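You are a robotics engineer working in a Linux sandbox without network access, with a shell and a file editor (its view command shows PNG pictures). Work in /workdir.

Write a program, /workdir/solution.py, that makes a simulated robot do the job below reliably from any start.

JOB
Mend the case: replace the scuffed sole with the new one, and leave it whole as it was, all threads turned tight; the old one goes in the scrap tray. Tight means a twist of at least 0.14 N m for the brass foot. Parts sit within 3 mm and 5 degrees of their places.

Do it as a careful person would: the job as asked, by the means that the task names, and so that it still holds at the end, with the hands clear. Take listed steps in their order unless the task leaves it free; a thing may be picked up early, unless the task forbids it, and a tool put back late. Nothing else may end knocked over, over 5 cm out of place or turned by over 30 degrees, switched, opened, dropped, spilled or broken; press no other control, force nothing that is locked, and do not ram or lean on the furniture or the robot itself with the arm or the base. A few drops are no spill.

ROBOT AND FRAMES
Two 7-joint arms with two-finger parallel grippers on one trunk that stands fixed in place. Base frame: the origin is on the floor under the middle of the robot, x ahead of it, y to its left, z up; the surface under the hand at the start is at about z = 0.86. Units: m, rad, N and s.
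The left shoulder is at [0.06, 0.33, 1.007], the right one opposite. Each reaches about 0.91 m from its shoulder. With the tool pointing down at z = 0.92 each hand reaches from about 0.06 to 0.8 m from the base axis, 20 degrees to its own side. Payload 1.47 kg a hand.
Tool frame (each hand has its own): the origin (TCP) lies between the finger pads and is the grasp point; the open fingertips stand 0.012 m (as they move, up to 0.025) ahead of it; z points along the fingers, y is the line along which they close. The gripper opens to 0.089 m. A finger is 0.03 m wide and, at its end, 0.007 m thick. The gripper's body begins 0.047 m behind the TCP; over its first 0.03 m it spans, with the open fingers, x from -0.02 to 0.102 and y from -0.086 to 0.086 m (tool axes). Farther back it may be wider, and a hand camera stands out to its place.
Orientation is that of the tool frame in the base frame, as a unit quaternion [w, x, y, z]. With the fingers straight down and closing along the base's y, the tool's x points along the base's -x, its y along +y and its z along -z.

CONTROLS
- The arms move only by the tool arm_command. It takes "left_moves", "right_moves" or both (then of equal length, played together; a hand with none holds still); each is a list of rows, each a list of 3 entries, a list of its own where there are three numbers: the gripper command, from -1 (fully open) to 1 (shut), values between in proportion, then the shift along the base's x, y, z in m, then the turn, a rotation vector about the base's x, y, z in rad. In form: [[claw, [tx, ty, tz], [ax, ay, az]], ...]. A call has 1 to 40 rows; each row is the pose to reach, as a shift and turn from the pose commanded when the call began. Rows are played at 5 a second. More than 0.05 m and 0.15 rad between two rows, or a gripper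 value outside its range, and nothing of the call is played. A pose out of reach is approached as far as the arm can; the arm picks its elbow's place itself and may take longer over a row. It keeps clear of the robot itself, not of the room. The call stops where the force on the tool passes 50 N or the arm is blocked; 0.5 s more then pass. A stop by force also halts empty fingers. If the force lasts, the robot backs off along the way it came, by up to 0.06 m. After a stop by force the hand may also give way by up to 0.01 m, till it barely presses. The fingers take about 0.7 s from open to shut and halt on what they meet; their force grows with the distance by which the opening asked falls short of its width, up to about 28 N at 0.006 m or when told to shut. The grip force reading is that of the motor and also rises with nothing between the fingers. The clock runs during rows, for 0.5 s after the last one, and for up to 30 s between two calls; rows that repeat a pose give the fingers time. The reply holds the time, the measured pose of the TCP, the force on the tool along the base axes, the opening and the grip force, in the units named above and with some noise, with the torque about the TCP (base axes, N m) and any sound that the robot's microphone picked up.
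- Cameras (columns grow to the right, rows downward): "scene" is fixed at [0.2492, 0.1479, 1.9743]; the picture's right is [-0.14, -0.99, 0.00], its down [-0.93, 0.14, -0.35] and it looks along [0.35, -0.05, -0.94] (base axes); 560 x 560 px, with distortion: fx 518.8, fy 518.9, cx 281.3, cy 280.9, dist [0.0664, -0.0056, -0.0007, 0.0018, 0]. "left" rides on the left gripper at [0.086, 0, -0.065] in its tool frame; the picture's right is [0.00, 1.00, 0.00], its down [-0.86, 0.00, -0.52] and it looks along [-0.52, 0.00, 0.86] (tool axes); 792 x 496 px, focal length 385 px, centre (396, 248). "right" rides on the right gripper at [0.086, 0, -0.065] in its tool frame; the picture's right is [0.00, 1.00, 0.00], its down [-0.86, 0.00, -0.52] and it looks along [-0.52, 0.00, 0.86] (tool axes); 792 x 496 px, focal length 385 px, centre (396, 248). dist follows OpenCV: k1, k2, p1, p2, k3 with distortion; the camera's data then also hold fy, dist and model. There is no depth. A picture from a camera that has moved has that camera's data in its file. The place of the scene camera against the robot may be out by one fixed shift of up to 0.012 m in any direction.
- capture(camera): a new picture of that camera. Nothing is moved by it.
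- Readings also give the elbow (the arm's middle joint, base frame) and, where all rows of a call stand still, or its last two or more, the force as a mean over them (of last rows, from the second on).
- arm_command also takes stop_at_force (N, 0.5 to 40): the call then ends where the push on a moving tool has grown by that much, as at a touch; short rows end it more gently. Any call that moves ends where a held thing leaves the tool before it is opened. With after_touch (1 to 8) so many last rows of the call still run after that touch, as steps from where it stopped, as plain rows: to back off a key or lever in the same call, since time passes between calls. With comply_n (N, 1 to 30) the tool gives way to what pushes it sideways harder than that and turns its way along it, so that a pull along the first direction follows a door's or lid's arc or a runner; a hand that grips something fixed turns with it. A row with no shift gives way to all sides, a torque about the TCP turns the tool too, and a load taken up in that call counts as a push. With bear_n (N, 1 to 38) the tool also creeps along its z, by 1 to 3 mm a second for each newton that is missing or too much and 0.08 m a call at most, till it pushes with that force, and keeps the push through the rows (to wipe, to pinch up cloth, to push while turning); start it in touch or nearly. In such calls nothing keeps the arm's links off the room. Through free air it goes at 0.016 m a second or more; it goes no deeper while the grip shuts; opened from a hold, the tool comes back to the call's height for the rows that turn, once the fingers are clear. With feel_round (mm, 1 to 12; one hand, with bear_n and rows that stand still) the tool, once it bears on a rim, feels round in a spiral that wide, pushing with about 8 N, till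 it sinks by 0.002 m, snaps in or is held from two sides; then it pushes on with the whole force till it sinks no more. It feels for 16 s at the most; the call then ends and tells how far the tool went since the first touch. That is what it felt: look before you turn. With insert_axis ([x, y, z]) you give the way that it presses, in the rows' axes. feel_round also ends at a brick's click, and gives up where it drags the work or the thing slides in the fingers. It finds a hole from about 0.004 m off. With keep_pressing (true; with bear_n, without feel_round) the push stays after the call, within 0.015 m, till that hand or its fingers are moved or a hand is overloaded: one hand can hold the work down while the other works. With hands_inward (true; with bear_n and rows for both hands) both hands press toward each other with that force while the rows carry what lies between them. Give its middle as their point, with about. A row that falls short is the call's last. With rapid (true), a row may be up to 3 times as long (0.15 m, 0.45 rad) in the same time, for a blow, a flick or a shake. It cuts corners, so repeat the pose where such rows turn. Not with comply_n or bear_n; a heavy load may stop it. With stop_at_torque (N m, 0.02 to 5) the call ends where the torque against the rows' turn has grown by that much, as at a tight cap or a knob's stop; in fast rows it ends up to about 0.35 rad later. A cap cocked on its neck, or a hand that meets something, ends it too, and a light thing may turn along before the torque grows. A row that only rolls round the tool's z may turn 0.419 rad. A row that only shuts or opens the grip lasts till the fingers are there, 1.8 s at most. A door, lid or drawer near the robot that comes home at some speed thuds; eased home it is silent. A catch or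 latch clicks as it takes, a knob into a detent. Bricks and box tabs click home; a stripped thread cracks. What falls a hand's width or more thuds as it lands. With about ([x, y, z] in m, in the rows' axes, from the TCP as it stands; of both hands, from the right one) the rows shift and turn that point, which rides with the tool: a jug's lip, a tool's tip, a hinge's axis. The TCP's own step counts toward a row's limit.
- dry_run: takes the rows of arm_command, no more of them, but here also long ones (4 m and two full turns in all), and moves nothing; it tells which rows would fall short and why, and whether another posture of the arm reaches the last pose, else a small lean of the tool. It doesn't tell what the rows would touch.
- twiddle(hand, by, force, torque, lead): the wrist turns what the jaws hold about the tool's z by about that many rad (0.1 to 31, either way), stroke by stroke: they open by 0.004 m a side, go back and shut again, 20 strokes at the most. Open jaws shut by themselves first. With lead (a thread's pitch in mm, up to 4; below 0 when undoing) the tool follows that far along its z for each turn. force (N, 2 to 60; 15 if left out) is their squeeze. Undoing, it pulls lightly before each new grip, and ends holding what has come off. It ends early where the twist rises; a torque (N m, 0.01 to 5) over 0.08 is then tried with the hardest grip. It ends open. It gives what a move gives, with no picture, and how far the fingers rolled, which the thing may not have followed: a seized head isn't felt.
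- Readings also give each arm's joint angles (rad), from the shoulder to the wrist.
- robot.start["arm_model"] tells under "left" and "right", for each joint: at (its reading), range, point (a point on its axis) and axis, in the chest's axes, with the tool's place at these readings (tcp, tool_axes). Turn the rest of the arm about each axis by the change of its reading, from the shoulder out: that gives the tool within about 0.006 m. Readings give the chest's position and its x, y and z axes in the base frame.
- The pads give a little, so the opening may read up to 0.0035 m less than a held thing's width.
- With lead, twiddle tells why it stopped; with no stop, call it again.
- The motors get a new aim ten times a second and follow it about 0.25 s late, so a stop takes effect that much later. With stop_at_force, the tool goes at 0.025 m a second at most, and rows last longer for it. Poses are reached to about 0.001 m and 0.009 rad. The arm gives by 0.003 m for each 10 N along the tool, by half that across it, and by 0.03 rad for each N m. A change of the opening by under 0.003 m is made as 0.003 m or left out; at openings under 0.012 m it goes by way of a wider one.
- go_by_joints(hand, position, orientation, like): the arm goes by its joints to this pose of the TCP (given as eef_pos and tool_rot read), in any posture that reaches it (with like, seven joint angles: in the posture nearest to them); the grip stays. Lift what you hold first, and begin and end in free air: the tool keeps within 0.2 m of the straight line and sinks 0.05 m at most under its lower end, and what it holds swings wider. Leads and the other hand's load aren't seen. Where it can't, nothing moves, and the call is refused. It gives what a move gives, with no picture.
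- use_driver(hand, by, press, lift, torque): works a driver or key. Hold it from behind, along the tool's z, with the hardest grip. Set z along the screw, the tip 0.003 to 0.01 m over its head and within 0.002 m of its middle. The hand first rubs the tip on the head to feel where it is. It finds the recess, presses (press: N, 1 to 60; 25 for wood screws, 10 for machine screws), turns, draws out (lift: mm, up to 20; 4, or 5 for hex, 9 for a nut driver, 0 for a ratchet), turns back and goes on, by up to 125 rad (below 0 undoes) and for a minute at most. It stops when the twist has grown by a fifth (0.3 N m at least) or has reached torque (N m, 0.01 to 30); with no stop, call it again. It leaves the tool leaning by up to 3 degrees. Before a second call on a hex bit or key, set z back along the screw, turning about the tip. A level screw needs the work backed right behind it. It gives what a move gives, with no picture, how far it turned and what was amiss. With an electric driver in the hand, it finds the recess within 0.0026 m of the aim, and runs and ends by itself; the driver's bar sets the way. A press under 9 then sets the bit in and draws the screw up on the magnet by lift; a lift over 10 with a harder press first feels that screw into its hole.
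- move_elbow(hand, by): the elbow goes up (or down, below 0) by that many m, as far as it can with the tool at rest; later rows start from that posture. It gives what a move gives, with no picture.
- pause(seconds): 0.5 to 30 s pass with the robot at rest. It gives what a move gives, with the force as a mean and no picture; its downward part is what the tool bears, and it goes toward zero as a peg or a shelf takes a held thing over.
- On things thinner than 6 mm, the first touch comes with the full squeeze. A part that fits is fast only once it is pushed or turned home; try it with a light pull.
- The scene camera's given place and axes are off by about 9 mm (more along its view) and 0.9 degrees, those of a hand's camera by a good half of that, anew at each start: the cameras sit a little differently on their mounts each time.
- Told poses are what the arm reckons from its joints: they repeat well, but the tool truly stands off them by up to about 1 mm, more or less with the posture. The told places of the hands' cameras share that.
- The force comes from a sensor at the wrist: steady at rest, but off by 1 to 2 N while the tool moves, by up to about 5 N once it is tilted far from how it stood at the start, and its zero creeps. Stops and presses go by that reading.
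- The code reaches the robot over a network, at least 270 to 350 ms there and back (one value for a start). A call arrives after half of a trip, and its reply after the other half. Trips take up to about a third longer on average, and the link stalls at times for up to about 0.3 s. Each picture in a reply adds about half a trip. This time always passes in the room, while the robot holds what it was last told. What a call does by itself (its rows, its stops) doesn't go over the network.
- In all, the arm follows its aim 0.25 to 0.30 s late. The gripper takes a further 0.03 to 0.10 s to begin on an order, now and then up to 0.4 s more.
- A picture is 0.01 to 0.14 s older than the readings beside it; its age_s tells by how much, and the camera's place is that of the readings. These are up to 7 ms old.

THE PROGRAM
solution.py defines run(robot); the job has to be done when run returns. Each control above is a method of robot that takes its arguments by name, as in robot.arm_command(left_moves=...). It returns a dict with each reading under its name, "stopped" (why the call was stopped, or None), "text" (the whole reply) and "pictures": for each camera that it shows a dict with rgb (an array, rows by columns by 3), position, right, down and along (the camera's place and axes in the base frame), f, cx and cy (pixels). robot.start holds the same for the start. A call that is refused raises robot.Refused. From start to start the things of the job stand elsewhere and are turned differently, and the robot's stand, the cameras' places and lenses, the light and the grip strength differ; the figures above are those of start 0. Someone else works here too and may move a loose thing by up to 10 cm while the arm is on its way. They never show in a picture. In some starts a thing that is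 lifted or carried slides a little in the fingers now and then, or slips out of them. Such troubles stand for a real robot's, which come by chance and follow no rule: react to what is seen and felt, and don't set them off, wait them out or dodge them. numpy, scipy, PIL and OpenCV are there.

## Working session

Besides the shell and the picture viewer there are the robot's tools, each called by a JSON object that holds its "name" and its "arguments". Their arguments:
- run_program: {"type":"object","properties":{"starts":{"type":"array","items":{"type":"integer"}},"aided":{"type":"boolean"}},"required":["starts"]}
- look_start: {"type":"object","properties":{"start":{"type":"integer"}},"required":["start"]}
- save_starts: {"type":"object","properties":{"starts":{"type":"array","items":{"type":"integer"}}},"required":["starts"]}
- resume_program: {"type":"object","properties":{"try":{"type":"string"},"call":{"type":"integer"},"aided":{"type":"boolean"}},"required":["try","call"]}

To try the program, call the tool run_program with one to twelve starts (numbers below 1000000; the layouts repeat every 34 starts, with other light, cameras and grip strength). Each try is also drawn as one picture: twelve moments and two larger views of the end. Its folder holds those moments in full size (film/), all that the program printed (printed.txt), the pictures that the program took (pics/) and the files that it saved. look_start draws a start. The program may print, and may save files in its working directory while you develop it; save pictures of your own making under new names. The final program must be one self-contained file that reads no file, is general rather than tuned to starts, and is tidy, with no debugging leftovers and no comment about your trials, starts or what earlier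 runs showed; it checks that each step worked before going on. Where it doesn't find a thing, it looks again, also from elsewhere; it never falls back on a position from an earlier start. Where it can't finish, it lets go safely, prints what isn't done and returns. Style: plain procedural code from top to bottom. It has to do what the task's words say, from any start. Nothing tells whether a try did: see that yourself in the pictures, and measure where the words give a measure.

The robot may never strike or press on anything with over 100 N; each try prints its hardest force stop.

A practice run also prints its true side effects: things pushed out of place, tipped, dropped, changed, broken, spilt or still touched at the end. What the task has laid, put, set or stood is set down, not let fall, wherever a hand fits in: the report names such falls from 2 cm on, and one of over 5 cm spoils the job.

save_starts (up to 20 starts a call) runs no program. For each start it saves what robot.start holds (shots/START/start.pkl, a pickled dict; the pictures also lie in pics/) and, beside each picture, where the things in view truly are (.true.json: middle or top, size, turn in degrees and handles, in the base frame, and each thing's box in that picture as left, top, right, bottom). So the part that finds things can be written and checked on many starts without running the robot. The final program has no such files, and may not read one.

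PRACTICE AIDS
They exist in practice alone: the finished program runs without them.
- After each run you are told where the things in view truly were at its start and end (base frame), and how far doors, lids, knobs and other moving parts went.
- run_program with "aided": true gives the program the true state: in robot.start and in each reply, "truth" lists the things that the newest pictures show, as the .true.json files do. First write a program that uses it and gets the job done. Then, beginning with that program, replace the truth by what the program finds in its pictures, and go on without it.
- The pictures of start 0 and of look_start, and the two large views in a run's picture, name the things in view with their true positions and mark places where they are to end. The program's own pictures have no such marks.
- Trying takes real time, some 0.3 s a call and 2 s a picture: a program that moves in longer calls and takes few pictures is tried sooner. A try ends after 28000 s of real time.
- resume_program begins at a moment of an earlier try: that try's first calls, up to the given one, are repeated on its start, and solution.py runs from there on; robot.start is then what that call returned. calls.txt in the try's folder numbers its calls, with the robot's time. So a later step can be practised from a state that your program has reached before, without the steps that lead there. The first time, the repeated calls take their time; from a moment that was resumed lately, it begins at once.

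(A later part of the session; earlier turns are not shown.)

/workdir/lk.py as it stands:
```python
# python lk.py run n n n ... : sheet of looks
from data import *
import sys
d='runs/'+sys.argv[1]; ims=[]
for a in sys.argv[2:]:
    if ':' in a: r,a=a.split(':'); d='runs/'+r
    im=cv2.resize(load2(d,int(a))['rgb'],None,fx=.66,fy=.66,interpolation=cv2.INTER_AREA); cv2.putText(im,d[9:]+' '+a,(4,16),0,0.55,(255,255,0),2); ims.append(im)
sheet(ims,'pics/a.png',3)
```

{"name": "run_program", "arguments": {"starts": [3060,3091,3093,3070,3094,3095,3096,3097,3098,3099,3100,3101], "aided": true}}

```text
start 3060: the program ran to its end; ended at 1123 s after 589 calls; force stops 0; side effects: none; picture: runs/034_start3060/film.png
truly, at the start (base frame, m): green vanity case middle [0.544, 0.034, 0.92], turned -104.0 degrees; new sole middle [0.565, 0.451, 0.882], turned -112.0 degrees; guard rim middle [0.549, 0.033, 0.968], turned -104.0 degrees; brass foot middle [0.522, 0.124, 0.98], turned -104.0 degrees; brass foot middle [0.483, -0.035, 0.98], turned -104.0 degrees; brass foot middle [0.614, 0.102, 0.98], turned -104.0 degrees; brass foot middle [0.575, -0.058, 0.98], turned -104.0 degrees; scuffed sole middle [0.549, 0.033, 0.974], turned -104.0 degrees; scrap tray top [0.605, -0.282, 0.863], turned -102.0 degrees; scrap tray middle [0.605, -0.282, 0.875], turned -102.0 degrees
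truly, at the end (base frame, m): green vanity case middle [0.524, 0.054, 0.92], turned -104.0 degrees; new sole middle [0.569, 0.448, 0.882], turned -110.0 degrees; guard rim middle [0.528, 0.053, 0.968], turned -104.0 degrees; brass foot middle [0.301, 0.375, 0.868], turned -117.0 degrees; brass foot middle [0.462, -0.015, 0.98], turned -104.0 degrees; brass foot middle [0.594, 0.121, 0.98], turned -104.0 degrees; brass foot middle [0.3, 0.445, 0.868], turned 0.0 degrees; scuffed sole middle [0.528, 0.053, 0.974], turned -104.0 degrees; scrap tray top [0.605, -0.282, 0.863], turned -102.0 degrees; repair board middle [0.536, 0.369, 0.864], turned -79.0 degrees
got 0 68; got 1 314; got 2 75; got 3 76; got 4 197; Stopped: test over. Not done: take the feet off, take the rim off, take the old sole off, put the old sole in the tray, put the new sole on, put the rim on, screw the feet tight, put the case back in its place.

start 3091: the program ran to its end; ended at 1133 s after 593 calls; force stops 0; side effects: none; picture: runs/034_start3091/film.png
truly, at the start (base frame, m): green vanity case middle [0.576, 0.034, 0.92], turned -68.0 degrees; new sole middle [0.637, 0.35, 0.882], turned -151.0 degrees; guard rim middle [0.58, 0.036, 0.968], turned -68.0 degrees; brass foot middle [0.505, 0.094, 0.98], turned -68.0 degrees; brass foot middle [0.568, -0.058, 0.98], turned -68.0 degrees; brass foot middle [0.593, 0.13, 0.98], turned -68.0 degrees; brass foot middle [0.655, -0.022, 0.98], turned -68.0 degrees; scuffed sole middle [0.58, 0.036, 0.974], turned -68.0 degrees; scrap tray top [0.674, -0.294, 0.863], turned -70.0 degrees
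truly, at the end (base frame, m): green vanity case middle [0.425, 0.057, 0.92], turned -68.0 degrees; new sole middle [0.637, 0.35, 0.882], turned -151.0 degrees; guard rim middle [0.429, 0.059, 0.968], turned -68.0 degrees; brass foot middle [0.375, 0.545, 0.868], turned 90.0 degrees; brass foot middle [0.416, -0.035, 0.98], turned -68.0 degrees; brass foot middle [0.442, 0.153, 0.98], turned -68.0 degrees; brass foot middle [0.44, 0.534, 0.868], turned 16.0 degrees; scuffed sole middle [0.429, 0.059, 0.974], turned -68.0 degrees; scrap tray top [0.674, -0.294, 0.863], turned -70.0 degrees
got 0 96; got 1 30; got 2 197; got 3 68; got 4 129; got 5 238; got 6 29; Stopped: test over. Not done: take the feet off, take the rim off, take the old sole off, put the old sole in the tray, put the new sole on, put the rim on, screw the feet tight, put the case back in its place.

start 3093: the program ran to its end; ended at 1249 s after 658 calls; force stops 0; side effects: none; picture: runs/034_start3093/film.png
truly, at the start (base frame, m): green vanity case middle [0.581, -0.009, 0.92], turned -62.0 degrees; new sole middle [0.71, 0.35, 0.882], turned -74.0 degrees; guard rim middle [0.584, -0.007, 0.968], turned -62.0 degrees; brass foot middle [0.504, 0.043, 0.98], turned -62.0 degrees; brass foot middle [0.581, -0.102, 0.98], turned -62.0 degrees; brass foot middle [0.588, 0.087, 0.98], turned -62.0 degrees; brass foot middle [0.665, -0.058, 0.98], turned -62.0 degrees; scuffed sole middle [0.584, -0.007, 0.974], turned -62.0 degrees; scrap tray top [0.656, -0.327, 0.863], turned -87.0 degrees
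truly, at the end (base frame, m): green vanity case middle [0.464, 0.018, 0.92], turned -62.0 degrees; new sole middle [0.71, 0.35, 0.882], turned -74.0 degrees; guard rim middle [0.468, 0.02, 0.968], turned -62.0 degrees; brass foot middle [0.47, 0.49, 0.868], turned -124.0 degrees; brass foot middle [0.464, -0.075, 0.98], turned -62.0 degrees; brass foot middle [0.471, 0.115, 0.98], turned -62.0 degrees; brass foot middle [0.385, 0.48, 0.868], turned 11.0 degrees; scuffed sole middle [0.468, 0.02, 0.974], turned -62.0 degrees; scrap tray top [0.656, -0.327, 0.863], turned -87.0 degrees
got 0 66; got 1 70; got 2 70; got 3 65; got 4 67; got 5 60; got 6 497; Stopped: test over. Not done: take the feet off, take the rim off, take the old sole off, put the old sole in the tray, put the new sole on, put the rim on, screw the feet tight, put the case back in its place.

start 3070: the program ran to its end; ended at 1015 s after 534 calls; force stops 0; side effects: none; picture: runs/034_start3070/film.png
truly, at the start (base frame, m): green vanity case middle [0.576, 0.156, 0.92], turned -107.0 degrees; new sole middle [0.713, 0.556, 0.882], turned -98.0 degrees; guard rim middle [0.581, 0.155, 0.968], turned -107.0 degrees; brass foot middle [0.559, 0.247, 0.98], turned -107.0 degrees; brass foot middle [0.511, 0.09, 0.98], turned -107.0 degrees; brass foot middle [0.65, 0.219, 0.98], turned -107.0 degrees; brass foot middle [0.602, 0.062, 0.98], turned -107.0 degrees; scuffed sole middle [0.581, 0.155, 0.974], turned -107.0 degrees; scrap tray top [0.633, -0.136, 0.863], turned -91.0 degrees; scrap tray middle [0.633, -0.136, 0.875], turned -91.0 degrees
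truly, at the end (base frame, m): green vanity case middle [0.576, 0.156, 0.92], turned -107.0 degrees; new sole middle [0.713, 0.556, 0.882], turned -98.0 degrees; guard rim middle [0.58, 0.155, 0.968], turned -107.0 degrees; brass foot middle [0.354, 0.375, 0.868], turned 6.0 degrees; brass foot middle [0.511, 0.09, 0.98], turned -107.0 degrees; brass foot middle [0.649, 0.219, 0.98], turned -107.0 degrees; brass foot middle [0.355, 0.445, 0.868], turned -23.0 degrees; scuffed sole middle [0.58, 0.155, 0.974], turned -107.0 degrees; scrap tray top [0.633, -0.136, 0.863], turned -91.0 degrees; repair board middle [0.562, 0.481, 0.864], turned -91.0 degrees
got 0 34; got 1 199; got 2 26; got 3 137; got 4 202; got 5 70; got 6 28; Stopped: test over. Not done: take the feet off, take the rim off, take the old sole off, put the old sole in the tray, put the new sole on, put the rim on, screw the feet tight, put the case back in its place.

start 3094: the program ran to its end; ended at 1189 s after 635 calls; force stops 0; side effects: none; picture: runs/034_start3094/film.png
truly, at the start (base frame, m): green vanity case middle [0.544, 0.034, 0.92], turned -104.0 degrees; new sole middle [0.565, 0.451, 0.882], turned -112.0 degrees; guard rim middle [0.549, 0.033, 0.968], turned -104.0 degrees; brass foot middle [0.522, 0.124, 0.98], turned -104.0 degrees; brass foot middle [0.483, -0.035, 0.98], turned -104.0 degrees; brass foot middle [0.614, 0.102, 0.98], turned -104.0 degrees; brass foot middle [0.575, -0.058, 0.98], turned -104.0 degrees; scuffed sole middle [0.549, 0.033, 0.974], turned -104.0 degrees; scrap tray top [0.605, -0.282, 0.863], turned -102.0 degrees; scrap tray middle [0.605, -0.282, 0.875], turned -102.0 degrees
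truly, at the end (base frame, m): green vanity case middle [0.525, 0.054, 0.92], turned -104.0 degrees; new sole middle [0.566, 0.451, 0.882], turned -112.0 degrees; guard rim middle [0.529, 0.053, 0.968], turned -104.0 degrees; brass foot middle [0.311, 0.365, 0.868], turned -14.0 degrees; brass foot middle [0.463, -0.016, 0.98], turned -104.0 degrees; brass foot middle [0.595, 0.121, 0.98], turned -104.0 degrees; brass foot middle [0.296, 0.441, 0.868], turned -20.0 degrees; scuffed sole middle [0.529, 0.053, 0.974], turned -104.0 degrees; scrap tray top [0.605, -0.282, 0.863], turned -102.0 degrees; repair board middle [0.53, 0.374, 0.864], turned -81.0 degrees
got 0 165; got 1 69; got 2 59; got 3 89; got 4 159; got 5 322; Stopped: test over. Not done: take the feet off, take the rim off, take the old sole off, put the old sole in the tray, put the new sole on, put the rim on, screw the feet tight, put the case back in its place.

start 3095: the program ran to its end; ended at 1415 s after 782 calls; force stops 0; side effects: none; picture: runs/034_start3095/film.png
truly, at the start (base frame, m): green vanity case middle [0.579, 0.033, 0.92], turned -97.0 degrees; new sole middle [0.648, 0.447, 0.882], turned 138.0 degrees; guard rim middle [0.584, 0.033, 0.968], turned -97.0 degrees; brass foot middle [0.547, 0.12, 0.98], turned -97.0 degrees; brass foot middle [0.526, -0.042, 0.98], turned -97.0 degrees; brass foot middle [0.641, 0.108, 0.98], turned -97.0 degrees; brass foot middle [0.62, -0.055, 0.98], turned -97.0 degrees; scuffed sole middle [0.584, 0.033, 0.974], turned -97.0 degrees; scrap tray top [0.509, -0.286, 0.863], turned -78.0 degrees; scrap tray middle [0.509, -0.286, 0.875], turned -78.0 degrees; repair board middle [0.55, 0.374, 0.864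], turned -84.0 degrees
truly, at the end (base frame, m): green vanity case middle [0.535, 0.086, 0.92], turned -97.0 degrees; new sole middle [0.65, 0.446, 0.882], turned 139.0 degrees; guard rim middle [0.54, 0.085, 0.968], turned -97.0 degrees; brass foot middle [0.334, 0.364, 0.868], turned 178.0 degrees; brass foot middle [0.482, 0.01, 0.98], turned -97.0 degrees; brass foot middle [0.597, 0.16, 0.98], turned -97.0 degrees; brass foot middle [0.32, 0.439, 0.868], turned -19.0 degrees; scuffed sole middle [0.54, 0.085, 0.974], turned -97.0 degrees; scrap tray top [0.509, -0.286, 0.863], turned -78.0 degrees; repair board middle [0.553, 0.371, 0.864], turned -83.0 degrees; scrap tray middle [0.509, -0.286, 0.875], turned -78.0 degrees
got 0 215; got 1 170; got 2 27; got 3 220; got 4 67; got 5 381; Stopped: test over. Not done: take the feet off, take the rim off, take the old sole off, put the old sole in the tray, put the new sole on, put the rim on, screw the feet tight, put the case back in its place.

start 3096: the program ran to its end; ended at 1327 s after 692 calls; force stops 0; side effects: none; picture: runs/034_start3096/film.png
truly, at the start (base frame, m): green vanity case middle [0.606, 0.075, 0.92], turned -88.0 degrees; new sole middle [0.534, 0.379, 0.882], turned -100.0 degrees; guard rim middle [0.61, 0.075, 0.968], turned -88.0 degrees; brass foot middle [0.561, 0.155, 0.98], turned -88.0 degrees; brass foot middle [0.565, -0.009, 0.98], turned -88.0 degrees; brass foot middle [0.656, 0.158, 0.98], turned -88.0 degrees; brass foot middle [0.66, -0.006, 0.98], turned -88.0 degrees; scuffed sole middle [0.61, 0.075, 0.974], turned -88.0 degrees; scrap tray top [0.525, -0.242, 0.863], turned -65.0 degrees; scrap tray middle [0.525, -0.242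, 0.875], turned -65.0 degrees
truly, at the end (base frame, m): green vanity case middle [0.55, 0.126, 0.92], turned -89.0 degrees; new sole middle [0.536, 0.378, 0.882], turned -101.0 degrees; guard rim middle [0.554, 0.126, 0.968], turned -89.0 degrees; brass foot middle [0.39, 0.445, 0.868], turned -113.0 degrees; brass foot middle [0.508, 0.043, 0.98], turned -89.0 degrees; brass foot middle [0.6, 0.209, 0.98], turned -89.0 degrees; brass foot middle [0.33, 0.376, 0.868], turned -39.0 degrees; scuffed sole middle [0.554, 0.126, 0.974], turned -89.0 degrees; scrap tray top [0.525, -0.242, 0.863], turned -65.0 degrees; repair board middle [0.609, 0.433, 0.864], turned -91.0 degrees; scrap tray middle [0.525, -0.242, 0.875], turned -65.0 degrees
got 0 94; got 1 195; got 2 27; got 3 67; got 4 91; got 5 201; got 6 301; Stopped: test over. Not done: take the feet off, take the rim off, take the old sole off, put the old sole in the tray, put the new sole on, put the rim on, screw the feet tight, put the case back in its place.

start 3097: the program ran to its end; ended at 1186 s after 623 calls; force stops 0; side effects: none; picture: runs/034_start3097/film.png
truly, at the start (base frame, m): green vanity case middle [0.634, 0.181, 0.92], turned -110.0 degrees; new sole middle [0.669, 0.453, 0.882], turned -28.0 degrees; guard rim middle [0.638, 0.18, 0.968], turned -110.0 degrees; brass foot middle [0.621, 0.273, 0.98], turned -110.0 degrees; brass foot middle [0.566, 0.119, 0.98], turned -110.0 degrees; brass foot middle [0.711, 0.241, 0.98], turned -110.0 degrees; brass foot middle [0.655, 0.086, 0.98], turned -110.0 degrees; scuffed sole middle [0.638, 0.18, 0.974], turned -110.0 degrees; scrap tray top [0.606, -0.136, 0.863], turned -87.0 degrees; scrap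 tray middle [0.606, -0.136, 0.875], turned -87.0 degrees
truly, at the end (base frame, m): green vanity case middle [0.597, 0.194, 0.92], turned -110.0 degrees; new sole middle [0.669, 0.453, 0.882], turned -28.0 degrees; guard rim middle [0.601, 0.192, 0.968], turned -110.0 degrees; brass foot middle [0.445, -0.035, 0.868], turned 32.0 degrees; brass foot middle [0.528, 0.132, 0.98], turned -110.0 degrees; brass foot middle [0.674, 0.253, 0.98], turned -110.0 degrees; brass foot middle [0.386, 0.38, 0.868], turned -64.0 degrees; scuffed sole middle [0.601, 0.192, 0.974], turned -110.0 degrees; scrap tray top [0.607, -0.136, 0.863], turned -87.0 degrees; repair board middle [0.6, 0.534, 0.864], turned -97.0 degrees
got 0 236; got 1 221; got 2 65; got 3 68; got 4 68; got 5 188; Stopped: test over. Not done: take the feet off, take the rim off, take the old sole off, put the old sole in the tray, put the new sole on, put the rim on, screw the feet tight, put the case back in its place.

start 3098: the program ran to its end; ended at 1216 s after 655 calls; force stops 0; side effects: none; picture: runs/034_start3098/film.png
truly, at the start (base frame, m): green vanity case middle [0.609, 0.214, 0.92], turned -84.0 degrees; new sole middle [0.758, 0.554, 0.882], turned -27.0 degrees; guard rim middle [0.613, 0.215, 0.968], turned -84.0 degrees; brass foot middle [0.557, 0.291, 0.98], turned -84.0 degrees; brass foot middle [0.575, 0.128, 0.98], turned -84.0 degrees; brass foot middle [0.651, 0.301, 0.98], turned -84.0 degrees; brass foot middle [0.669, 0.138, 0.98], turned -84.0 degrees; scuffed sole middle [0.613, 0.215, 0.974], turned -84.0 degrees; scrap tray top [0.576, -0.098, 0.863], turned -95.0 degrees
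truly, at the end (base frame, m): green vanity case middle [0.608, 0.214, 0.92], turned -84.0 degrees; new sole middle [0.758, 0.554, 0.882], turned -27.0 degrees; guard rim middle [0.613, 0.214, 0.968], turned -84.0 degrees; brass foot middle [0.4, 0.405, 0.868], turned 44.0 degrees; brass foot middle [0.574, 0.128, 0.98], turned -84.0 degrees; brass foot middle [0.651, 0.301, 0.98], turned -84.0 degrees; brass foot middle [0.4, 0.471, 0.868], turned -22.0 degrees; scuffed sole middle [0.613, 0.214, 0.974], turned -84.0 degrees; scrap tray top [0.576, -0.098, 0.863], turned -95.0 degrees
got 0 68; got 1 187; got 2 281; got 3 100; got 4 69; got 5 212; Stopped: test over. Not done: take the feet off, take the rim off, take the old sole off, put the old sole in the tray, put the new sole on, put the rim on, screw the feet tight, put the case back in its place.

start 3099: the program ran to its end; ended at 594 s after 313 calls; force stops 0; side effects: none; picture: runs/034_start3099/film.png
truly, at the start (base frame, m): green vanity case middle [0.563, 0.041, 0.92], turned -66.0 degrees; new sole middle [0.546, 0.353, 0.882], turned -142.0 degrees; guard rim middle [0.567, 0.043, 0.968], turned -66.0 degrees; brass foot middle [0.491, 0.099, 0.98], turned -66.0 degrees; brass foot middle [0.557, -0.052, 0.98], turned -66.0 degrees; brass foot middle [0.578, 0.137, 0.98], turned -66.0 degrees; brass foot middle [0.644, -0.013, 0.98], turned -66.0 degrees; scuffed sole middle [0.567, 0.043, 0.974], turned -66.0 degrees; scrap tray top [0.568, -0.263, 0.863], turned -72.0 degrees; scrap tray middle [0.568, -0.263, 0.875], turned -72.0 degrees
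truly, at the end (base frame, m): green vanity case middle [0.488, 0.061, 0.92], turned -90.0 degrees; new sole middle [0.546, 0.353, 0.882], turned -142.0 degrees; guard rim middle [0.493, 0.061, 0.968], turned -90.0 degrees; brass foot middle [0.443, 0.128, 0.98], turned -54.0 degrees; brass foot middle [0.445, -0.021, 0.98], turned -90.0 degrees; brass foot middle [0.54, 0.143, 0.98], turned -90.0 degrees; brass foot middle [0.325, 0.43, 0.868], turned -10.0 degrees; scuffed sole middle [0.493, 0.061, 0.974], turned -90.0 degrees; scrap tray top [0.568, -0.263, 0.863], turned -72.0 degrees; repair board middle [0.536, 0.361, 0.864], turned -97.0 degrees
got 0 66; got 1 69; Stopped: a foot was not found. Not done: take the feet off, take the rim off, take the old sole off, put the old sole in the tray, put the new sole on, put the rim on, screw the feet tight, put the case back in its place.

start 3100: the program ran to its end; ended at 1346 s after 751 calls; force stops 0; side effects: none; picture: runs/034_start3100/film.png
truly, at the start (base frame, m): green vanity case middle [0.586, 0.097, 0.92], turned -102.0 degrees; new sole middle [0.718, 0.452, 0.882], turned 110.0 degrees; guard rim middle [0.59, 0.096, 0.968], turned -102.0 degrees; brass foot middle [0.562, 0.186, 0.98], turned -102.0 degrees; brass foot middle [0.527, 0.026, 0.98], turned -102.0 degrees; brass foot middle [0.654, 0.166, 0.98], turned -102.0 degrees; brass foot middle [0.619, 0.006, 0.98], turned -102.0 degrees; scuffed sole middle [0.59, 0.096, 0.974], turned -102.0 degrees; scrap tray top [0.677, -0.223, 0.863], turned -108.0 degrees; scrap tray middle [0.677, -0.223, 0.875], turned -108.0 degrees
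truly, at the end (base frame, m): green vanity case middle [0.586, 0.097, 0.92], turned -102.0 degrees; new sole middle [0.718, 0.452, 0.882], turned 110.0 degrees; guard rim middle [0.59, 0.096, 0.968], turned -102.0 degrees; brass foot middle [0.399, 0.444, 0.868], turned 68.0 degrees; brass foot middle [0.527, 0.026, 0.98], turned -102.0 degrees; brass foot middle [0.654, 0.166, 0.98], turned -102.0 degrees; brass foot middle [0.34, 0.375, 0.868], turned -44.0 degrees; scuffed sole middle [0.59, 0.096, 0.974], turned -102.0 degrees; scrap tray top [0.677, -0.223, 0.863], turned -108.0 degrees
got 0 32; got 1 304; got 2 67; got 3 63; got 4 276; got 5 296; Stopped: test over. Not done: take the feet off, take the rim off, take the old sole off, put the old sole in the tray, put the new sole on, put the rim on, screw the feet tight, put the case back in its place.

start 3101: the program ran to its end; ended at 274 s after 144 calls; force stops 0; side effects: none; picture: runs/034_start3101/film.png
truly, at the start (base frame, m): green vanity case middle [0.532, 0.142, 0.92], turned -105.0 degrees; new sole middle [0.639, 0.503, 0.882], turned 180.0 degrees; guard rim middle [0.536, 0.141, 0.968], turned -105.0 degrees; brass foot middle [0.512, 0.233, 0.98], turned -105.0 degrees; brass foot middle [0.469, 0.075, 0.98], turned -105.0 degrees; brass foot middle [0.604, 0.208, 0.98], turned -105.0 degrees; brass foot middle [0.561, 0.05, 0.98], turned -105.0 degrees; scuffed sole middle [0.536, 0.141, 0.974], turned -105.0 degrees; scrap tray top [0.565, -0.165, 0.863], turned -86.0 degrees; scrap tray middle [0.565, -0.165, 0.875], turned -86.0 degrees
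truly, at the end (base frame, m): green vanity case middle [0.532, 0.142, 0.92], turned -105.0 degrees; new sole middle [0.639, 0.503, 0.882], turned 180.0 degrees; guard rim middle [0.537, 0.141, 0.968], turned -105.0 degrees; brass foot middle [0.169, -0.114, 0.054], turned 124.0 degrees; brass foot middle [0.469, 0.074, 0.98], turned -105.0 degrees; brass foot middle [0.604, 0.208, 0.98], turned -105.0 degrees; brass foot middle [0.325, 0.47, 0.868], turned -9.0 degrees; scuffed sole middle [0.537, 0.141, 0.974], turned -105.0 degrees; scrap tray top [0.565, -0.165, 0.863], turned -86.0 degrees; repair board middle [0.554, 0.474, 0.864], turned -101.0 degrees
Stopped: a foot was not found. Not done: take the feet off, take the rim off, take the old sole off, put the old sole in the tray, put the new sole on, put the rim on, screw the feet tight, put the case back in its place.
```

```bash
cd /workdir && awk '/GOT 1/{p=1} p' runs/034_start3099/log.txt | sed 's/ j=[-0-9.,]*//; s/; new.*968 [-0-9/]*//; s/; scu.*//' | grep -v "0.26 \[" | cut -c1-215 | head -90
```

```text
     GOT 1 69 [([324, -28, 888], 0), ([509, -13, 980], 0), ([531, 176, 980], 0), ([325, 430, 868], 0)]
#219 t=426.1 l 5r [1.00 [ 1.000e-01 -1.000e-01  1.448e+02] 0.0 -0.0 0.0] -> p=[ 323.2  -28.4 1049.9] f=-45.03 l=0.11 F=[0.3, 0.1, -0.4] T=[-0.04, 0.04, 0.01] gap=0.0212 gf=28  
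#220 t=430.6 l 18r [1.00 [ -3.1 393.2   0. ] -0.1 0.1 121.8] -> p=[ 320.1  365.2 1049.5] f=77.02 l=0.32 F=[0.3, 0.0, -0.4] T=[-0.03, 0.05, 0.01] gap=0.0212 gf=28  
#221 t=433.5 l 10r [0.20 [ 148.5 -297.7    0. ] 0.0 0.0 0.0] -> p=[ 469.    66.6 1049.5] f=76.93 l=0.11 F=[0.4, -0.3, -0.2] T=[0.01, 0.06, 0.01] gap=0.0356 gf=0  
#222 t=434.8 l 2r [0.19 [0. 0. 0.] 0.0 0.0 0.0] -> p=[ 468.7   67.2 1049.5] f=76.93 l=0.11 F=[0.3, 0.0, -0.3] T=[-0.03, 0.04, 0.02] gap=0.0356 gf=0  
#223 t=436.5 l 4r [0.19 [-0.   0.1 40. ] 0.0 0.0 0.0] -> p=[ 468.8   67.5 1089.5] f=76.93 l=0.11 F=[0.3, 0.1, -0.3] T=[-0.03, 0.06, 0.01] gap=0.0356 gf=0  
     DROP 2 [469.  67. 860.] 0.79
>> pick_foot
#224 t=440.2 l 14r [-0.35 [  0.2  -0.3 -39.5] -0.1 0.0 119.2] -> p=[ 468.6   67.  1050.4] f=-164.02 l=0.16 F=[0.3, 0.2, -0.1] T=[-0.05, 0.05, 0.01] gap=0.0596 gf=0  
#225 look left look<find_foot<pick_foot
     foot seen [442.3 124.1 965. ]
#226 t=445.4 l 18r [-0.35 [-26.6  57.4  -0.1] -0.0 0.0 -45.1] -> p=[ 442.5  124.3 1050.5] f=151.15 l=0.23 F=[0.1, -0.2, -0.4] T=[0.0, 0.01, 0.02] gap=0.0596 gf=0  
#227 look left look<find_foot<pick_foot
     foot seen [441.3 121.5 965. ]
>> fetch_foot
     fetch -68.0 0.0 0.051 0.002
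#228 t=449.7 l 13r [0.10 [-1.1 -2.7 -0.1] 0.0 0.0 141.5] -> p=[ 441.3  121.8 1050.1] f=-67.57 l=0.23 F=[0.0, 0.0, 0.0] T=[-0.02, 0.01, 0.01] gap=0.0396 gf=0  
#229 t=451.0 l 2r [0.10 [ -0.   -0.1 -17.5] -0.0 -0.0 0.0] -> p=[ 441.   121.2 1032.5] f=-67.41 l=0.23 F=[0.1, 0.2, 0.3] T=[-0.05, 0.03, 0.0] gap=0.0396 gf=0  
#230 t=452.3 l 2r [0.10 [ 0.1  0.1 -5. ] -0.0 -0.0 -0.0] -> p=[ 441.1  121.2 1027.5] f=-67.41 l=0.23 F=[0.2, 0.0, 0.0] T=[-0.02, 0.03, 0.02] gap=0.0396 gf=0  
#231 t=455.8 l 17r [0.10 [  0.    0.  -49.5] 0.0 0.0 0.0]{'_force': 4.0} -> p=[442.  121.6 988.3] f=-67.57 l=0.23 F=[0.1, 0.0, 0.5] T=[-0.03, 0.03, 0.02] gap=0.0396 gf=0 stopped in row 14 (left hand): the force on t
#232 t=457.1 l 2r [0.10 [0. 0. 1.] 0.0 0.0 0.0] -> p=[441.8 121.7 989.4] f=-67.57 l=0.23 F=[0.2, -0.1, 0.0] T=[0.0, 0.03, 0.02] gap=0.0396 gf=0  
#233 t=458.6 l 2r [1.00 [0. 0. 0.] 0.0 0.0 0.0] -> p=[442.8 122.2 990. ] f=-66.59 l=0.11 F=[2.3, 1.3, 1.3] T=[-0.05, -0.01, 0.51] gap=0.0232 gf=27  
#234 t=460.1 l 12r [1.00 [ 0.  0. 40.] 0.0 0.0 0.0]{'_force': 4.5} -> p=[441.  121.9 990.2] f=-67.00 l=0.23 F=[-1.8, -0.5, -0.2] T=[0.13, 0.12, 0.25] gap=0.0228 gf=28 stopped in row 3 (left hand): the force on the t
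#235 t=461.6 l 2r [1.00 [ 0.3 -0.4  2.3] -0.1 -0.2 -0.5]{'_force': 4.5} -> p=[441.7 122.3 990. ] f=-67.32 l=0.11 F=[-0.5, 1.0, 0.1] T=[-0.05, -0.33, 0.17] gap=0.0224 gf=28 stopped in row 2 (left hand): the force on 
#236 t=463.1 l 2r [0.19 [0. 0. 0.] 0.0 0.0 0.0] -> p=[441.6 122.3 990. ] f=-67.32 l=0.11 F=[0.2, 0.0, 0.3] T=[-0.03, 0.03, 0.01] gap=0.0360 gf=0  
#237 t=464.6 l 3r [0.19 [ 0.   0.1 40. ] 0.0 0.0 0.0] -> p=[ 441.3  122.5 1030.3] f=-67.32 l=0.11 F=[-0.1, 0.1, 0.0] T=[-0.03, -0.01, 0.01] gap=0.0360 gf=0  
#238 t=465.9 l 2r [-1.00 [-0.3  0.1 19.9] 0.0 0.0 0.0] -> p=[ 441.5  122.1 1050. ] f=-67.32 l=0.11 F=[0.3, -0.1, -0.4] T=[-0.01, 0.05, 0.02] gap=0.0888 gf=0  
#239 t=468.0 l 6r [-1.00 [ 78.3 -41.2  40. ] 0.1 0.0 90.7] -> p=[ 519.8   81.2 1089.8] f=23.54 l=0.16 F=[0.3, -0.1, 0.2] T=[-0.01, 0.05, 0.02] gap=0.0888 gf=0  
#240 look left look<find<find_case
     find case (array([513.9,  78.8, 965. ]), np.float64(112.85), 0) 0.93
     case [513.9  78.9 960. ] 112.91
<< fetch_foot  case 510 77 920 -67/0; foot 442 122 980 -30/0; foot 503 -15 980 -67/0; foot 526 173 980 -67/0; foot 325 430 868 -10/0
#241 t=471.6 l 8r [-0.35 [-78.4  40.3 -40. ] 0.0 -0.0 126.2] -> p=[ 441.3  121.6 1050.4] f=149.73 l=0.23 F=[-0.1, 0.1, -0.3] T=[-0.04, -0.01, 0.02] gap=0.0596 gf=0  
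#242 look left look<find_foot<pick_foot
     foot seen [441.7 121.2 965. ]
>> fetch_foot
     fetch -45.0 -0.2 0.032 0.004
#243 t=475.7 l 12r [0.10 [ 4.6 -4.5 -0.1] 13.1 -10.2 164.6] -> p=[ 445.7  117.  1049.8] f=-45.14 l=11.62 F=[0.1, -0.2, 0.1] T=[-0.01, 0.01, 0.01] gap=0.0396 gf=0  
#244 t=477.0 l 2r [0.10 [  0.    0.  -15.8] -0.0 -0.0 0.0] -> p=[ 445.6  117.3 1033.9] f=-45.04 l=11.62 F=[0.1, -0.2, 0.1] T=[-0.01, 0.02, 0.0] gap=0.0396 gf=0  
#245 t=478.3 l 2r [0.10 [-0.5  0.6 -4.1] -0.0 -0.0 0.0] -> p=[ 445.6  118.  1029.7] f=-45.04 l=11.55 F=[0.3, 0.0, -0.1] T=[-0.02, 0.05, 0.02] gap=0.0396 gf=0  
#246 t=481.5 l 17r [0.10 [ -7.1   7.1 -49.2] 0.0 0.0 0.0]{'_force': 4.0} -> p=[439.8 122.7 994.1] f=-45.04 l=11.55 F=[0.0, -0.3, 0.5] T=[0.01, 0.01, 0.0] gap=0.0396 gf=0 stopped in row 12 (left hand): the force on t
#247 t=482.8 l 2r [0.10 [0. 0. 1.] 0.0 0.0 0.0] -> p=[440.  122.6 994.9] f=-45.04 l=11.55 F=[0.2, -0.1, -0.1] T=[-0.02, 0.04, 0.01] gap=0.0396 gf=0  
#248 t=484.5 l 2r [1.00 [0. 0. 0.] 0.0 0.0 0.0] -> p=[439.4 121.5 996. ] f=-45.66 l=11.82 F=[-2.4, -1.5, 2.1] T=[0.32, -0.1, -0.35] gap=0.0264 gf=28  
#249 t=485.9 l 12r [1.00 [ 0.  0. 40.] 0.0 0.0 0.0]{'_force': 4.5} -> p=[439.8 122.7 999.1] f=-45.51 l=11.42 F=[-0.1, 1.3, 3.9] T=[0.05, 0.04, -0.02] gap=0.0212 gf=28 stopped in row 3 (left hand): the force on the t
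#250 t=487.3 l 2r [1.00 [ 0.5 -0.  -4.1] 0.1 -0.0 0.5]{'_force': 4.5} -> p=[439.8 122.7 999.1] f=-44.67 l=11.43 F=[0.1, -0.1, 0.3] T=[-0.01, 0.01, 0.01] gap=0.0212 gf=28 stopped in row 2 (left hand): the force on th
#251 t=488.8 l 2r [0.19 [0. 0. 0.] 0.0 0.0 0.0] -> p=[439.8 122.8 999.1] f=-44.78 l=11.43 F=[0.2, 0.0, -0.1] T=[-0.02, 0.04, 0.01] gap=0.0356 gf=0  
#252 t=490.5 l 4r [0.19 [ 5.6 -5.6 39.2] 0.0 0.0 0.0] -> p=[ 445.7  117.  1037.9] f=-44.78 l=11.43 F=[0.0, 0.1, -0.3] T=[-0.04, 0.02, 0.01] gap=0.0356 gf=0  
#253 t=492.6 l 6r [-1.00 [ 68.4 -38.2  51.8] -2.3 -11.9 67.4] -> p=[ 514.3   79.4 1090.5] f=22.84 l=0.00 F=[0.5, -0.2, 0.2] T=[0.01, 0.07, 0.01] gap=0.0888 gf=0  
#254 look left look<find<find_case
     find case (array([513.5,  79.3, 965.2]), np.float64(113.83), 0) 0.93
     case [513.4  79.4 960. ] 113.87
<< fetch_foot  case 510 78 920 -66/0; foot 442 122 980 -29/0; foot 504 -15 980 -66/0; foot 524 174 980 -66/0; foot 325 430 868 -10/0
#255 t=496.0 l 8r [-0.35 [-72.2  42.2 -40.1] -0.0 0.0 126.9] -> p=[ 441.8  121.  1049.5] f=149.73 l=0.26 F=[0.1, 0.0, 0.3] T=[-0.02, 0.02, 0.01] gap=0.0600 gf=0  
#256 look left look<find_foot<pick_foot
     foot seen [442.8 120.3 965. ]
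>> fetch_foot
     fetch -68.0 0.0 0.051 0.007
#257 t=500.4 l 13r [0.10 [ 1.1 -0.8  0.1] -0.0 -0.1 142.8] -> p=[ 443.3  120.3 1050.1] f=-67.57 l=0.26 F=[0.1, 0.0, 0.1] T=[-0.02, 0.02, 0.02] gap=0.0400 gf=0  
#258 t=501.7 l 2r [0.10 [ -0.1   0.  -17.5] -0.1 0.0 0.0] -> p=[ 443.   120.5 1032. ] f=-67.41 l=0.26 F=[0.1, 0.1, 0.0] T=[-0.04, 0.03, 0.02] gap=0.0400 gf=0  
#259 t=503.0 l 2r [0.10 [-0.  -0.  -4.9] -0.1 0.0 -0.0] -> p=[ 443.2  120.3 1027.5] f=-67.41 l=0.26 F=[0.2, 0.0, 0.2] T=[-0.02, 0.03, 0.02] gap=0.0400 gf=0  
#260 t=506.6 l 17r [0.10 [  0.    0.  -49.5] 0.0 0.0 0.0]{'_force': 4.0} -> p=[443.4 120.3 988.3] f=-67.41 l=0.26 F=[-0.2, -0.1, 0.7] T=[0.0, 0.01, 0.01] gap=0.0400 gf=0 stopped in row 14 (left hand): the force on t
#261 t=507.9 l 2r [0.10 [0. 0. 1.] 0.0 0.0 0.0] -> p=[443.3 120.6 989.5] f=-67.41 l=0.26 F=[0.3, 0.1, -0.2] T=[-0.04, 0.05, 0.01] gap=0.0400 gf=0  
#262 t=509.6 l 2r [1.00 [0. 0. 0.] 0.0 0.0 0.0] -> p=[442.6 120.2 989.5] f=-67.00 l=0.26 F=[-2.1, -0.6, 0.2] T=[-0.08, 0.02, 0.23] gap=0.0228 gf=27  
#263 t=510.9 l 12r [1.00 [ 0.  0. 40.] 0.0 0.0 0.0]{'_force': 4.5} -> p=[442.7 121.  989.5] f=-67.32 l=0.11 F=[0.0, 0.7, -0.1] T=[-0.1, 0.37, -0.02] gap=0.0224 gf=27 stopped in row 3 (left hand): the force on the to
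#264 t=512.4 l 2r [1.00 [ 0.1 -0.7  3. ] -0.1 0.1 -0.2]{'_force': 4.5} -> p=[442.4 120.4 989.4] f=-67.00 l=0.11 F=[-0.8, 0.5, 0.1] T=[-0.01, -0.31, 0.26] gap=0.0224 gf=28 stopped in row 2 (left hand): the force on t
#265 t=513.9 l 2r [0.19 [0. 0. 0.] 0.0 0.0 0.0] -> p=[442.5 120.5 989.4] f=-67.00 l=0.11 F=[0.1, -0.1, -0.1] T=[0.0, 0.01, 0.01] gap=0.0360 gf=0  
#266 t=515.6 l 4r [0.19 [ 0.1 -0.  40. ] 0.0 0.0 0.0] -> p=[ 442.9  120.7 1029.5] f=-67.00 l=0.11 F=[-0.1, 0.0, 0.1] T=[-0.03, -0.01, 0.02] gap=0.0360 gf=0  
#267 t=516.9 l 2r [-1.00 [ 0.3  0.3 20.6] 0.0 -0.0 -0.0] -> p=[ 443.1  121.2 1050.5] f=-67.00 l=0.16 F=[-0.1, 0.1, 0.1] T=[-0.03, 0.0, 0.02] gap=0.0888 gf=0  
#268 t=519.0 l 6r [-1.00 [ 70.5 -41.4  39.9] -0.1 -0.1 90.9] -> p=[ 513.8   79.8 1090. ] f=23.54 l=0.11 F=[0.1, 0.3, -0.3] T=[-0.07, 0.02, 0.01] gap=0.0888 gf=0  
#269 look left look<find<find_case
     find case (array([514.3,  79.1, 964.7]), np.float64(113.0), 0) 0.91
     case [514.3  79.4 960. ] 113.05
<< fetch_foot  case 510 78 920 -67/0; foot 443 122 980 -29/0; foot 503 -15 980 -67/0; foot 526 174 980 -67/0; foot 325 430 868 -10/0
#270 t=522.8 l 8r [-0.35 [-70.7  40.9 -40. ] -0.0 -0.0 126.4] -> p=[ 442.6  120.5 1050. ] f=149.98 l=0.16 F=[0.1, 0.0, -0.1] T=[-0.02, 0.03, 0.02] gap=0.0600 gf=0  
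#271 look left look<find_foot<pick_foot
     foot seen [443.  121.8 965. ]
>> fetch_foot
     fetch -90.0 0.0 0.051 0.001
#272 t=527.4 l 14r [0.10 [0.2 1.5 0. ] -0.0 -0.0 119.8] -> p=[ 443.1  121.9 1050.3] f=-90.16 l=0.11 F=[0.1, 0.2, 0.0] T=[-0.05, 0.01, 0.02] gap=0.0400 gf=0  
#273 t=528.6 l 2r [0.10 [ -0.   -0.  -17.6] -0.0 -0.0 0.0] -> p=[ 443.1  121.9 1032.7] f=-90.08 l=0.11 F=[0.3, -0.3, 0.2] T=[0.03, 0.04, 0.02] gap=0.0400 gf=0  
#274 t=530.0 l 2r [0.10 [-0. -0. -5.] -0.0 -0.0 0.0] -> p=[ 443.3  121.8 1027.3] f=-90.08 l=0.11 F=[-0.1, -0.2, 0.1] T=[0.01, -0.01, 0.02] gap=0.0400 gf=0  
#275 t=533.5 l 17r [0.10 [  0.    0.  -49.3] 0.0 0.0 0.0]{'_force': 4.0} -> p=[443.4 121.7 988.4] f=-90.08 l=0.26 F=[-0.4, 0.1, 0.9] T=[-0.03, 0.01, 0.03] gap=0.0400 gf=0 stopped in row 14 (left hand): the force on 
#276 t=534.8 l 2r [0.10 [0. 0. 1.] 0.0 0.0 0.0] -> p=[443.6 121.5 989.4] f=-90.08 l=0.11 F=[0.1, 0.0, -0.3] T=[-0.03, 0.02, 0.02] gap=0.0400 gf=0  
#277 t=536.3 l 2r [1.00 [0. 0. 0.] 0.0 0.0 0.0] -> p=[444.6 122.7 989.5] f=-88.70 l=0.26 F=[2.5, 0.4, -0.2] T=[0.1, 0.23, 0.64] gap=0.0260 gf=27  
#278 t=537.5 l 12r [1.00 [ 0.  0. 40.] 0.0 0.0 0.0]{'_force': 4.5} -> p=[442.6 121.9 989.6] f=-89.35 l=0.34 F=[-3.2, 2.8, 0.7] T=[-0.13, 0.04, 0.08] gap=0.0228 gf=28 stopped in row 2 (left hand): the force on the to
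#279 t=539.0 l 2r [1.00 [ 0.4 -0.1  2.9] -0.2 -0.2 -0.6]{'_force': 4.5} -> p=[442.9 122.  989.6] f=-90.16 l=0.11 F=[-1.4, 1.5, -0.2] T=[0.25, 0.1, -0.04] gap=0.0224 gf=28 stopped in row 2 (left hand): the force on t
#280 t=540.5 l 2r [0.19 [0. 0. 0.] 0.0 0.0 0.0] -> p=[442.9 122.  989.6] f=-89.68 l=0.11 F=[-0.1, 0.3, -0.3] T=[-0.06, -0.01, 0.02] gap=0.0356 gf=0  
#281 t=542.0 l 3r [0.19 [ 0.1 -0.1 40. ] 0.0 0.0 0.0] -> p=[ 442.5  122.4 1030.1] f=-89.60 l=0.11 F=[0.1, 0.2, -0.1] T=[-0.04, 0.01, 0.02] gap=0.0356 gf=0  
#282 t=543.3 l 2r [-1.00 [-0.4  0.4 20.3] 0.0 -0.0 0.4] -> p=[ 442.4  122.7 1050.1] f=-89.60 l=0.16 F=[-0.2, -0.2, -0.4] T=[0.02, -0.02, 0.03] gap=0.0884 gf=0  
#283 t=545.6 l 7r [-1.00 [ 71.9 -43.1  40. ] -0.0 -0.1 112.6] -> p=[ 514.5   79.2 1090.4] f=23.18 l=0.23 F=[0.1, 0.1, 0.2] T=[-0.04, 0.03, 0.02] gap=0.0884 gf=0  
```

```bash
cd /workdir && awk '/<< pick_foot/{p=1} p' runs/034_start3101/log.txt | sed 's/ j=[-0-9.,]*//; s/; new.*968 [-0-9/]*//; s/; scu.*//' | cut -c1-215 | head -14
```

```text
<< pick_foot  case 532 142 920 -105/0; foot 320 400 888 -1/1; foot 469 74 980 -105/0; foot 604 208 980 -105/0; foot 325 470 868 -9/0
#114 t=226.0 l 5r [1.00 [  0.    0.2 144.5] 0.1 0.0 -0.2] -> p=[ 320.2  399.9 1050.5] f=22.49 l=0.00 F=[0.1, 0.0, -0.5] T=[-0.01, -0.02, 0.01] gap=0.0220 gf=28  
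#115 t=228.4 l 8r [1.00 [-0.8 -0.1 -0.1] -0.0 0.0 -50.1] -> p=[ 320.   400.3 1049.7] f=-27.54 l=0.26 F=[-0.1, 0.1, -0.5] T=[-0.02, -0.03, 0.01] gap=0.0220 gf=28  
#116 t=231.9 l 9r [0.20 [ 175.7 -255.7    0. ] 0.0 0.0 0.0] -> p=[ 495.4  145.6 1049.8] f=-27.54 l=0.11 F=[0.0, 0.0, -0.1] T=[0.01, -0.03, 0.0] gap=0.0360 gf=0  heard: thud
#117 t=234.0 l 2r [0.19 [0. 0. 0.] 0.0 0.0 0.0] -> p=[ 495.6  144.4 1049.7] f=-27.54 l=0.11 F=[-0.2, 0.3, -0.1] T=[-0.04, -0.05, 0.01] gap=0.0360 gf=0  heard: thud
#118 t=235.6 l 4r [0.19 [-0.1  0.  40. ] 0.0 0.0 0.0] -> p=[ 495.5  144.7 1089.7] f=-27.54 l=0.11 F=[0.3, 0.1, -0.1] T=[-0.02, 0.03, 0.01] gap=0.0360 gf=0  
     DROP 0 [495. 146. 860.] 0.73
>> pick_foot
#119 t=238.5 l 10r [-0.35 [  0.    0.3 -39.8] 0.2 -0.0 -158.8] -> p=[ 495.6  144.8 1050.3] f=173.35 l=0.11 F=[-0.2, -0.2, -0.2] T=[0.02, -0.05, 0.01] gap=0.0600 gf=0  
#120 look left look<find_foot<pick_foot
     foot seen
#121 t=240.9 l 5r [-0.35 [-0.   0.2 -0.1] -0.0 0.0 74.5] -> p=[ 496.2  145.  1050. ] f=-112.02 l=0.26 F=[-0.2, 0.2, -0.3] T=[-0.02, -0.06, 0.01] gap=0.0600 gf=0  
#122 look left look<find_foot<pick_foot
     foot seen
```

```bash
cd /workdir && awk '/^#283 /{p=1} p' runs/034_start3099/log.txt | sed 's/ j=[-0-9.,]*//; s/; new.*968 [-0-9/]*//; s/; scu.*//' | grep -v "0.26 \[" | cut -c1-200 | head -24; python lk.py 034_start3099 227 285
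```

```text
#283 t=545.6 l 7r [-1.00 [ 71.9 -43.1  40. ] -0.0 -0.1 112.6] -> p=[ 514.5   79.2 1090.4] f=23.18 l=0.23 F=[0.1, 0.1, 0.2] T=[-0.04, 0.03, 0.02] gap=0.0884 gf=0  
#284 look left look<find<find_case
     find case (array([493.2,  63.1, 966.5]), np.float64(90.22), 1) 0.82
#285 t=547.9 l 3r [-1.00 [-21.1 -16.2   1.5] 0.0 0.0 -22.9] -> p=[ 493.1   63.  1091.7] f=0.23 l=0.23 F=[-0.1, -0.1, 0.0] T=[0.0, -0.01, 0.02] gap=0.0884 gf=0  
#286 look left look<find<find_case
     find case (array([492.4,  60.3, 965.1]), np.float64(89.9), 0) 0.93
     case [492.4  60.4 960. ] 89.95
<< fetch_foot  case 488 61 920 -90/0; foot 443 128 980 -54/0; foot 445 -21 980 -90/0; foot 540 143 980 -90/0; foot 325 430 868 -10/0
#287 t=551.2 l 8r [-0.35 [-50.2  58.7 -41.6] 0.0 0.1 128.6] -> p=[ 443.3  121.9 1049.8] f=128.97 l=0.11 F=[-0.2, -0.2, -0.3] T=[0.01, -0.01, 0.02] gap=0.0596 gf=0  
#288 look left look<find_foot<pick_foot
     foot seen
#289 t=556.1 l 17r [-0.35 [-0.1 -0.   0. ] -0.0 0.0 74.5] -> p=[ 443.   121.9 1049.9] f=-156.68 l=0.26 F=[0.0, -0.2, -0.1] T=[0.01, 0.01, 0.01] gap=0.0596 gf=0  
#290 look left look<find_foot<pick_foot
     foot seen
#291 t=560.6 l 15r [-0.35 [49.5 58.6 50. ] -0.1 0.0 -113.3] -> p=[ 492.6  180.7 1100.1] f=89.84 l=0.16 F=[0.0, 0.0, -0.1] T=[-0.03, 0.0, 0.02] gap=0.0596 gf=0  
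#292 look left look<find_foot<pick_foot
     foot seen
#293 t=565.3 l 16r [-0.35 [-120.1 -119.9   -0. ] -0.0 0.0 90.0] -> p=[ 372.5   60.8 1100.2] f=179.89 l=0.23 F=[0.1, -0.1, -0.1] T=[0.0, 0.01, 0.02] gap=0.0596 gf=0  
#294 look left look<find_foot<pick_foot
     foot seen
#295 t=569.0 l 11r [-0.35 [240.   -0.3  -0. ] 8.2 -3.9 -179.8] -> p=[ 612.5   60.8 1099.9] f=0.23 l=5.79 F=[-0.1, -0.1, -0.2] T=[-0.01, -0.01, 0.02] gap=0.0596 gf=0  
#296 look left look<find_foot<pick_foot
     foot seen
#297 t=571.9 l 7r [-0.35 [-120.1 -120.     0. ] 6.0 2.1 -90.0] -> p=[ 491.8  -60.  1100.1] f=-90.00 l=0.11 F=[0.0, -0.2, 0.3] T=[0.02, 0.0, 0.01] gap=0.0596 gf=0  Traceback (most recent call last):
  File "/workdir/lk.py", line 7, in <module>
    im=cv2.resize(load2(d,int(a))['rgb'],None,fx=.66,fy=.66,interpolation=cv2.INTER_AREA); cv2.putText(im,d[9:]+' '+a,(4,16),0,0.55,(255,255,0),2); ims.append(im)
                  ~~~~~^^^^^^^^^^
  File "/workdir/data.py", line 27, in load2
    m=pickle.load(open('%s/v%03d.pk'%(d,n),'rb')); K=sorted(int(os.path.basename(f)[1:-3]) for f in glob.glob(d+'/v*.pk')); k=K.index(n)-len(K); b=sorted(f for f in glob.glob(d+'/pics/*.png') if '/000_' not in f and 'scene' not in f)[k][:-4]
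                  ~~~~^^^^^^^^^^^^^^^^^^^^^^^^^^
FileNotFoundError: [Errno 2] No such file or directory: 'runs/034_start3099/v285.pk'
```

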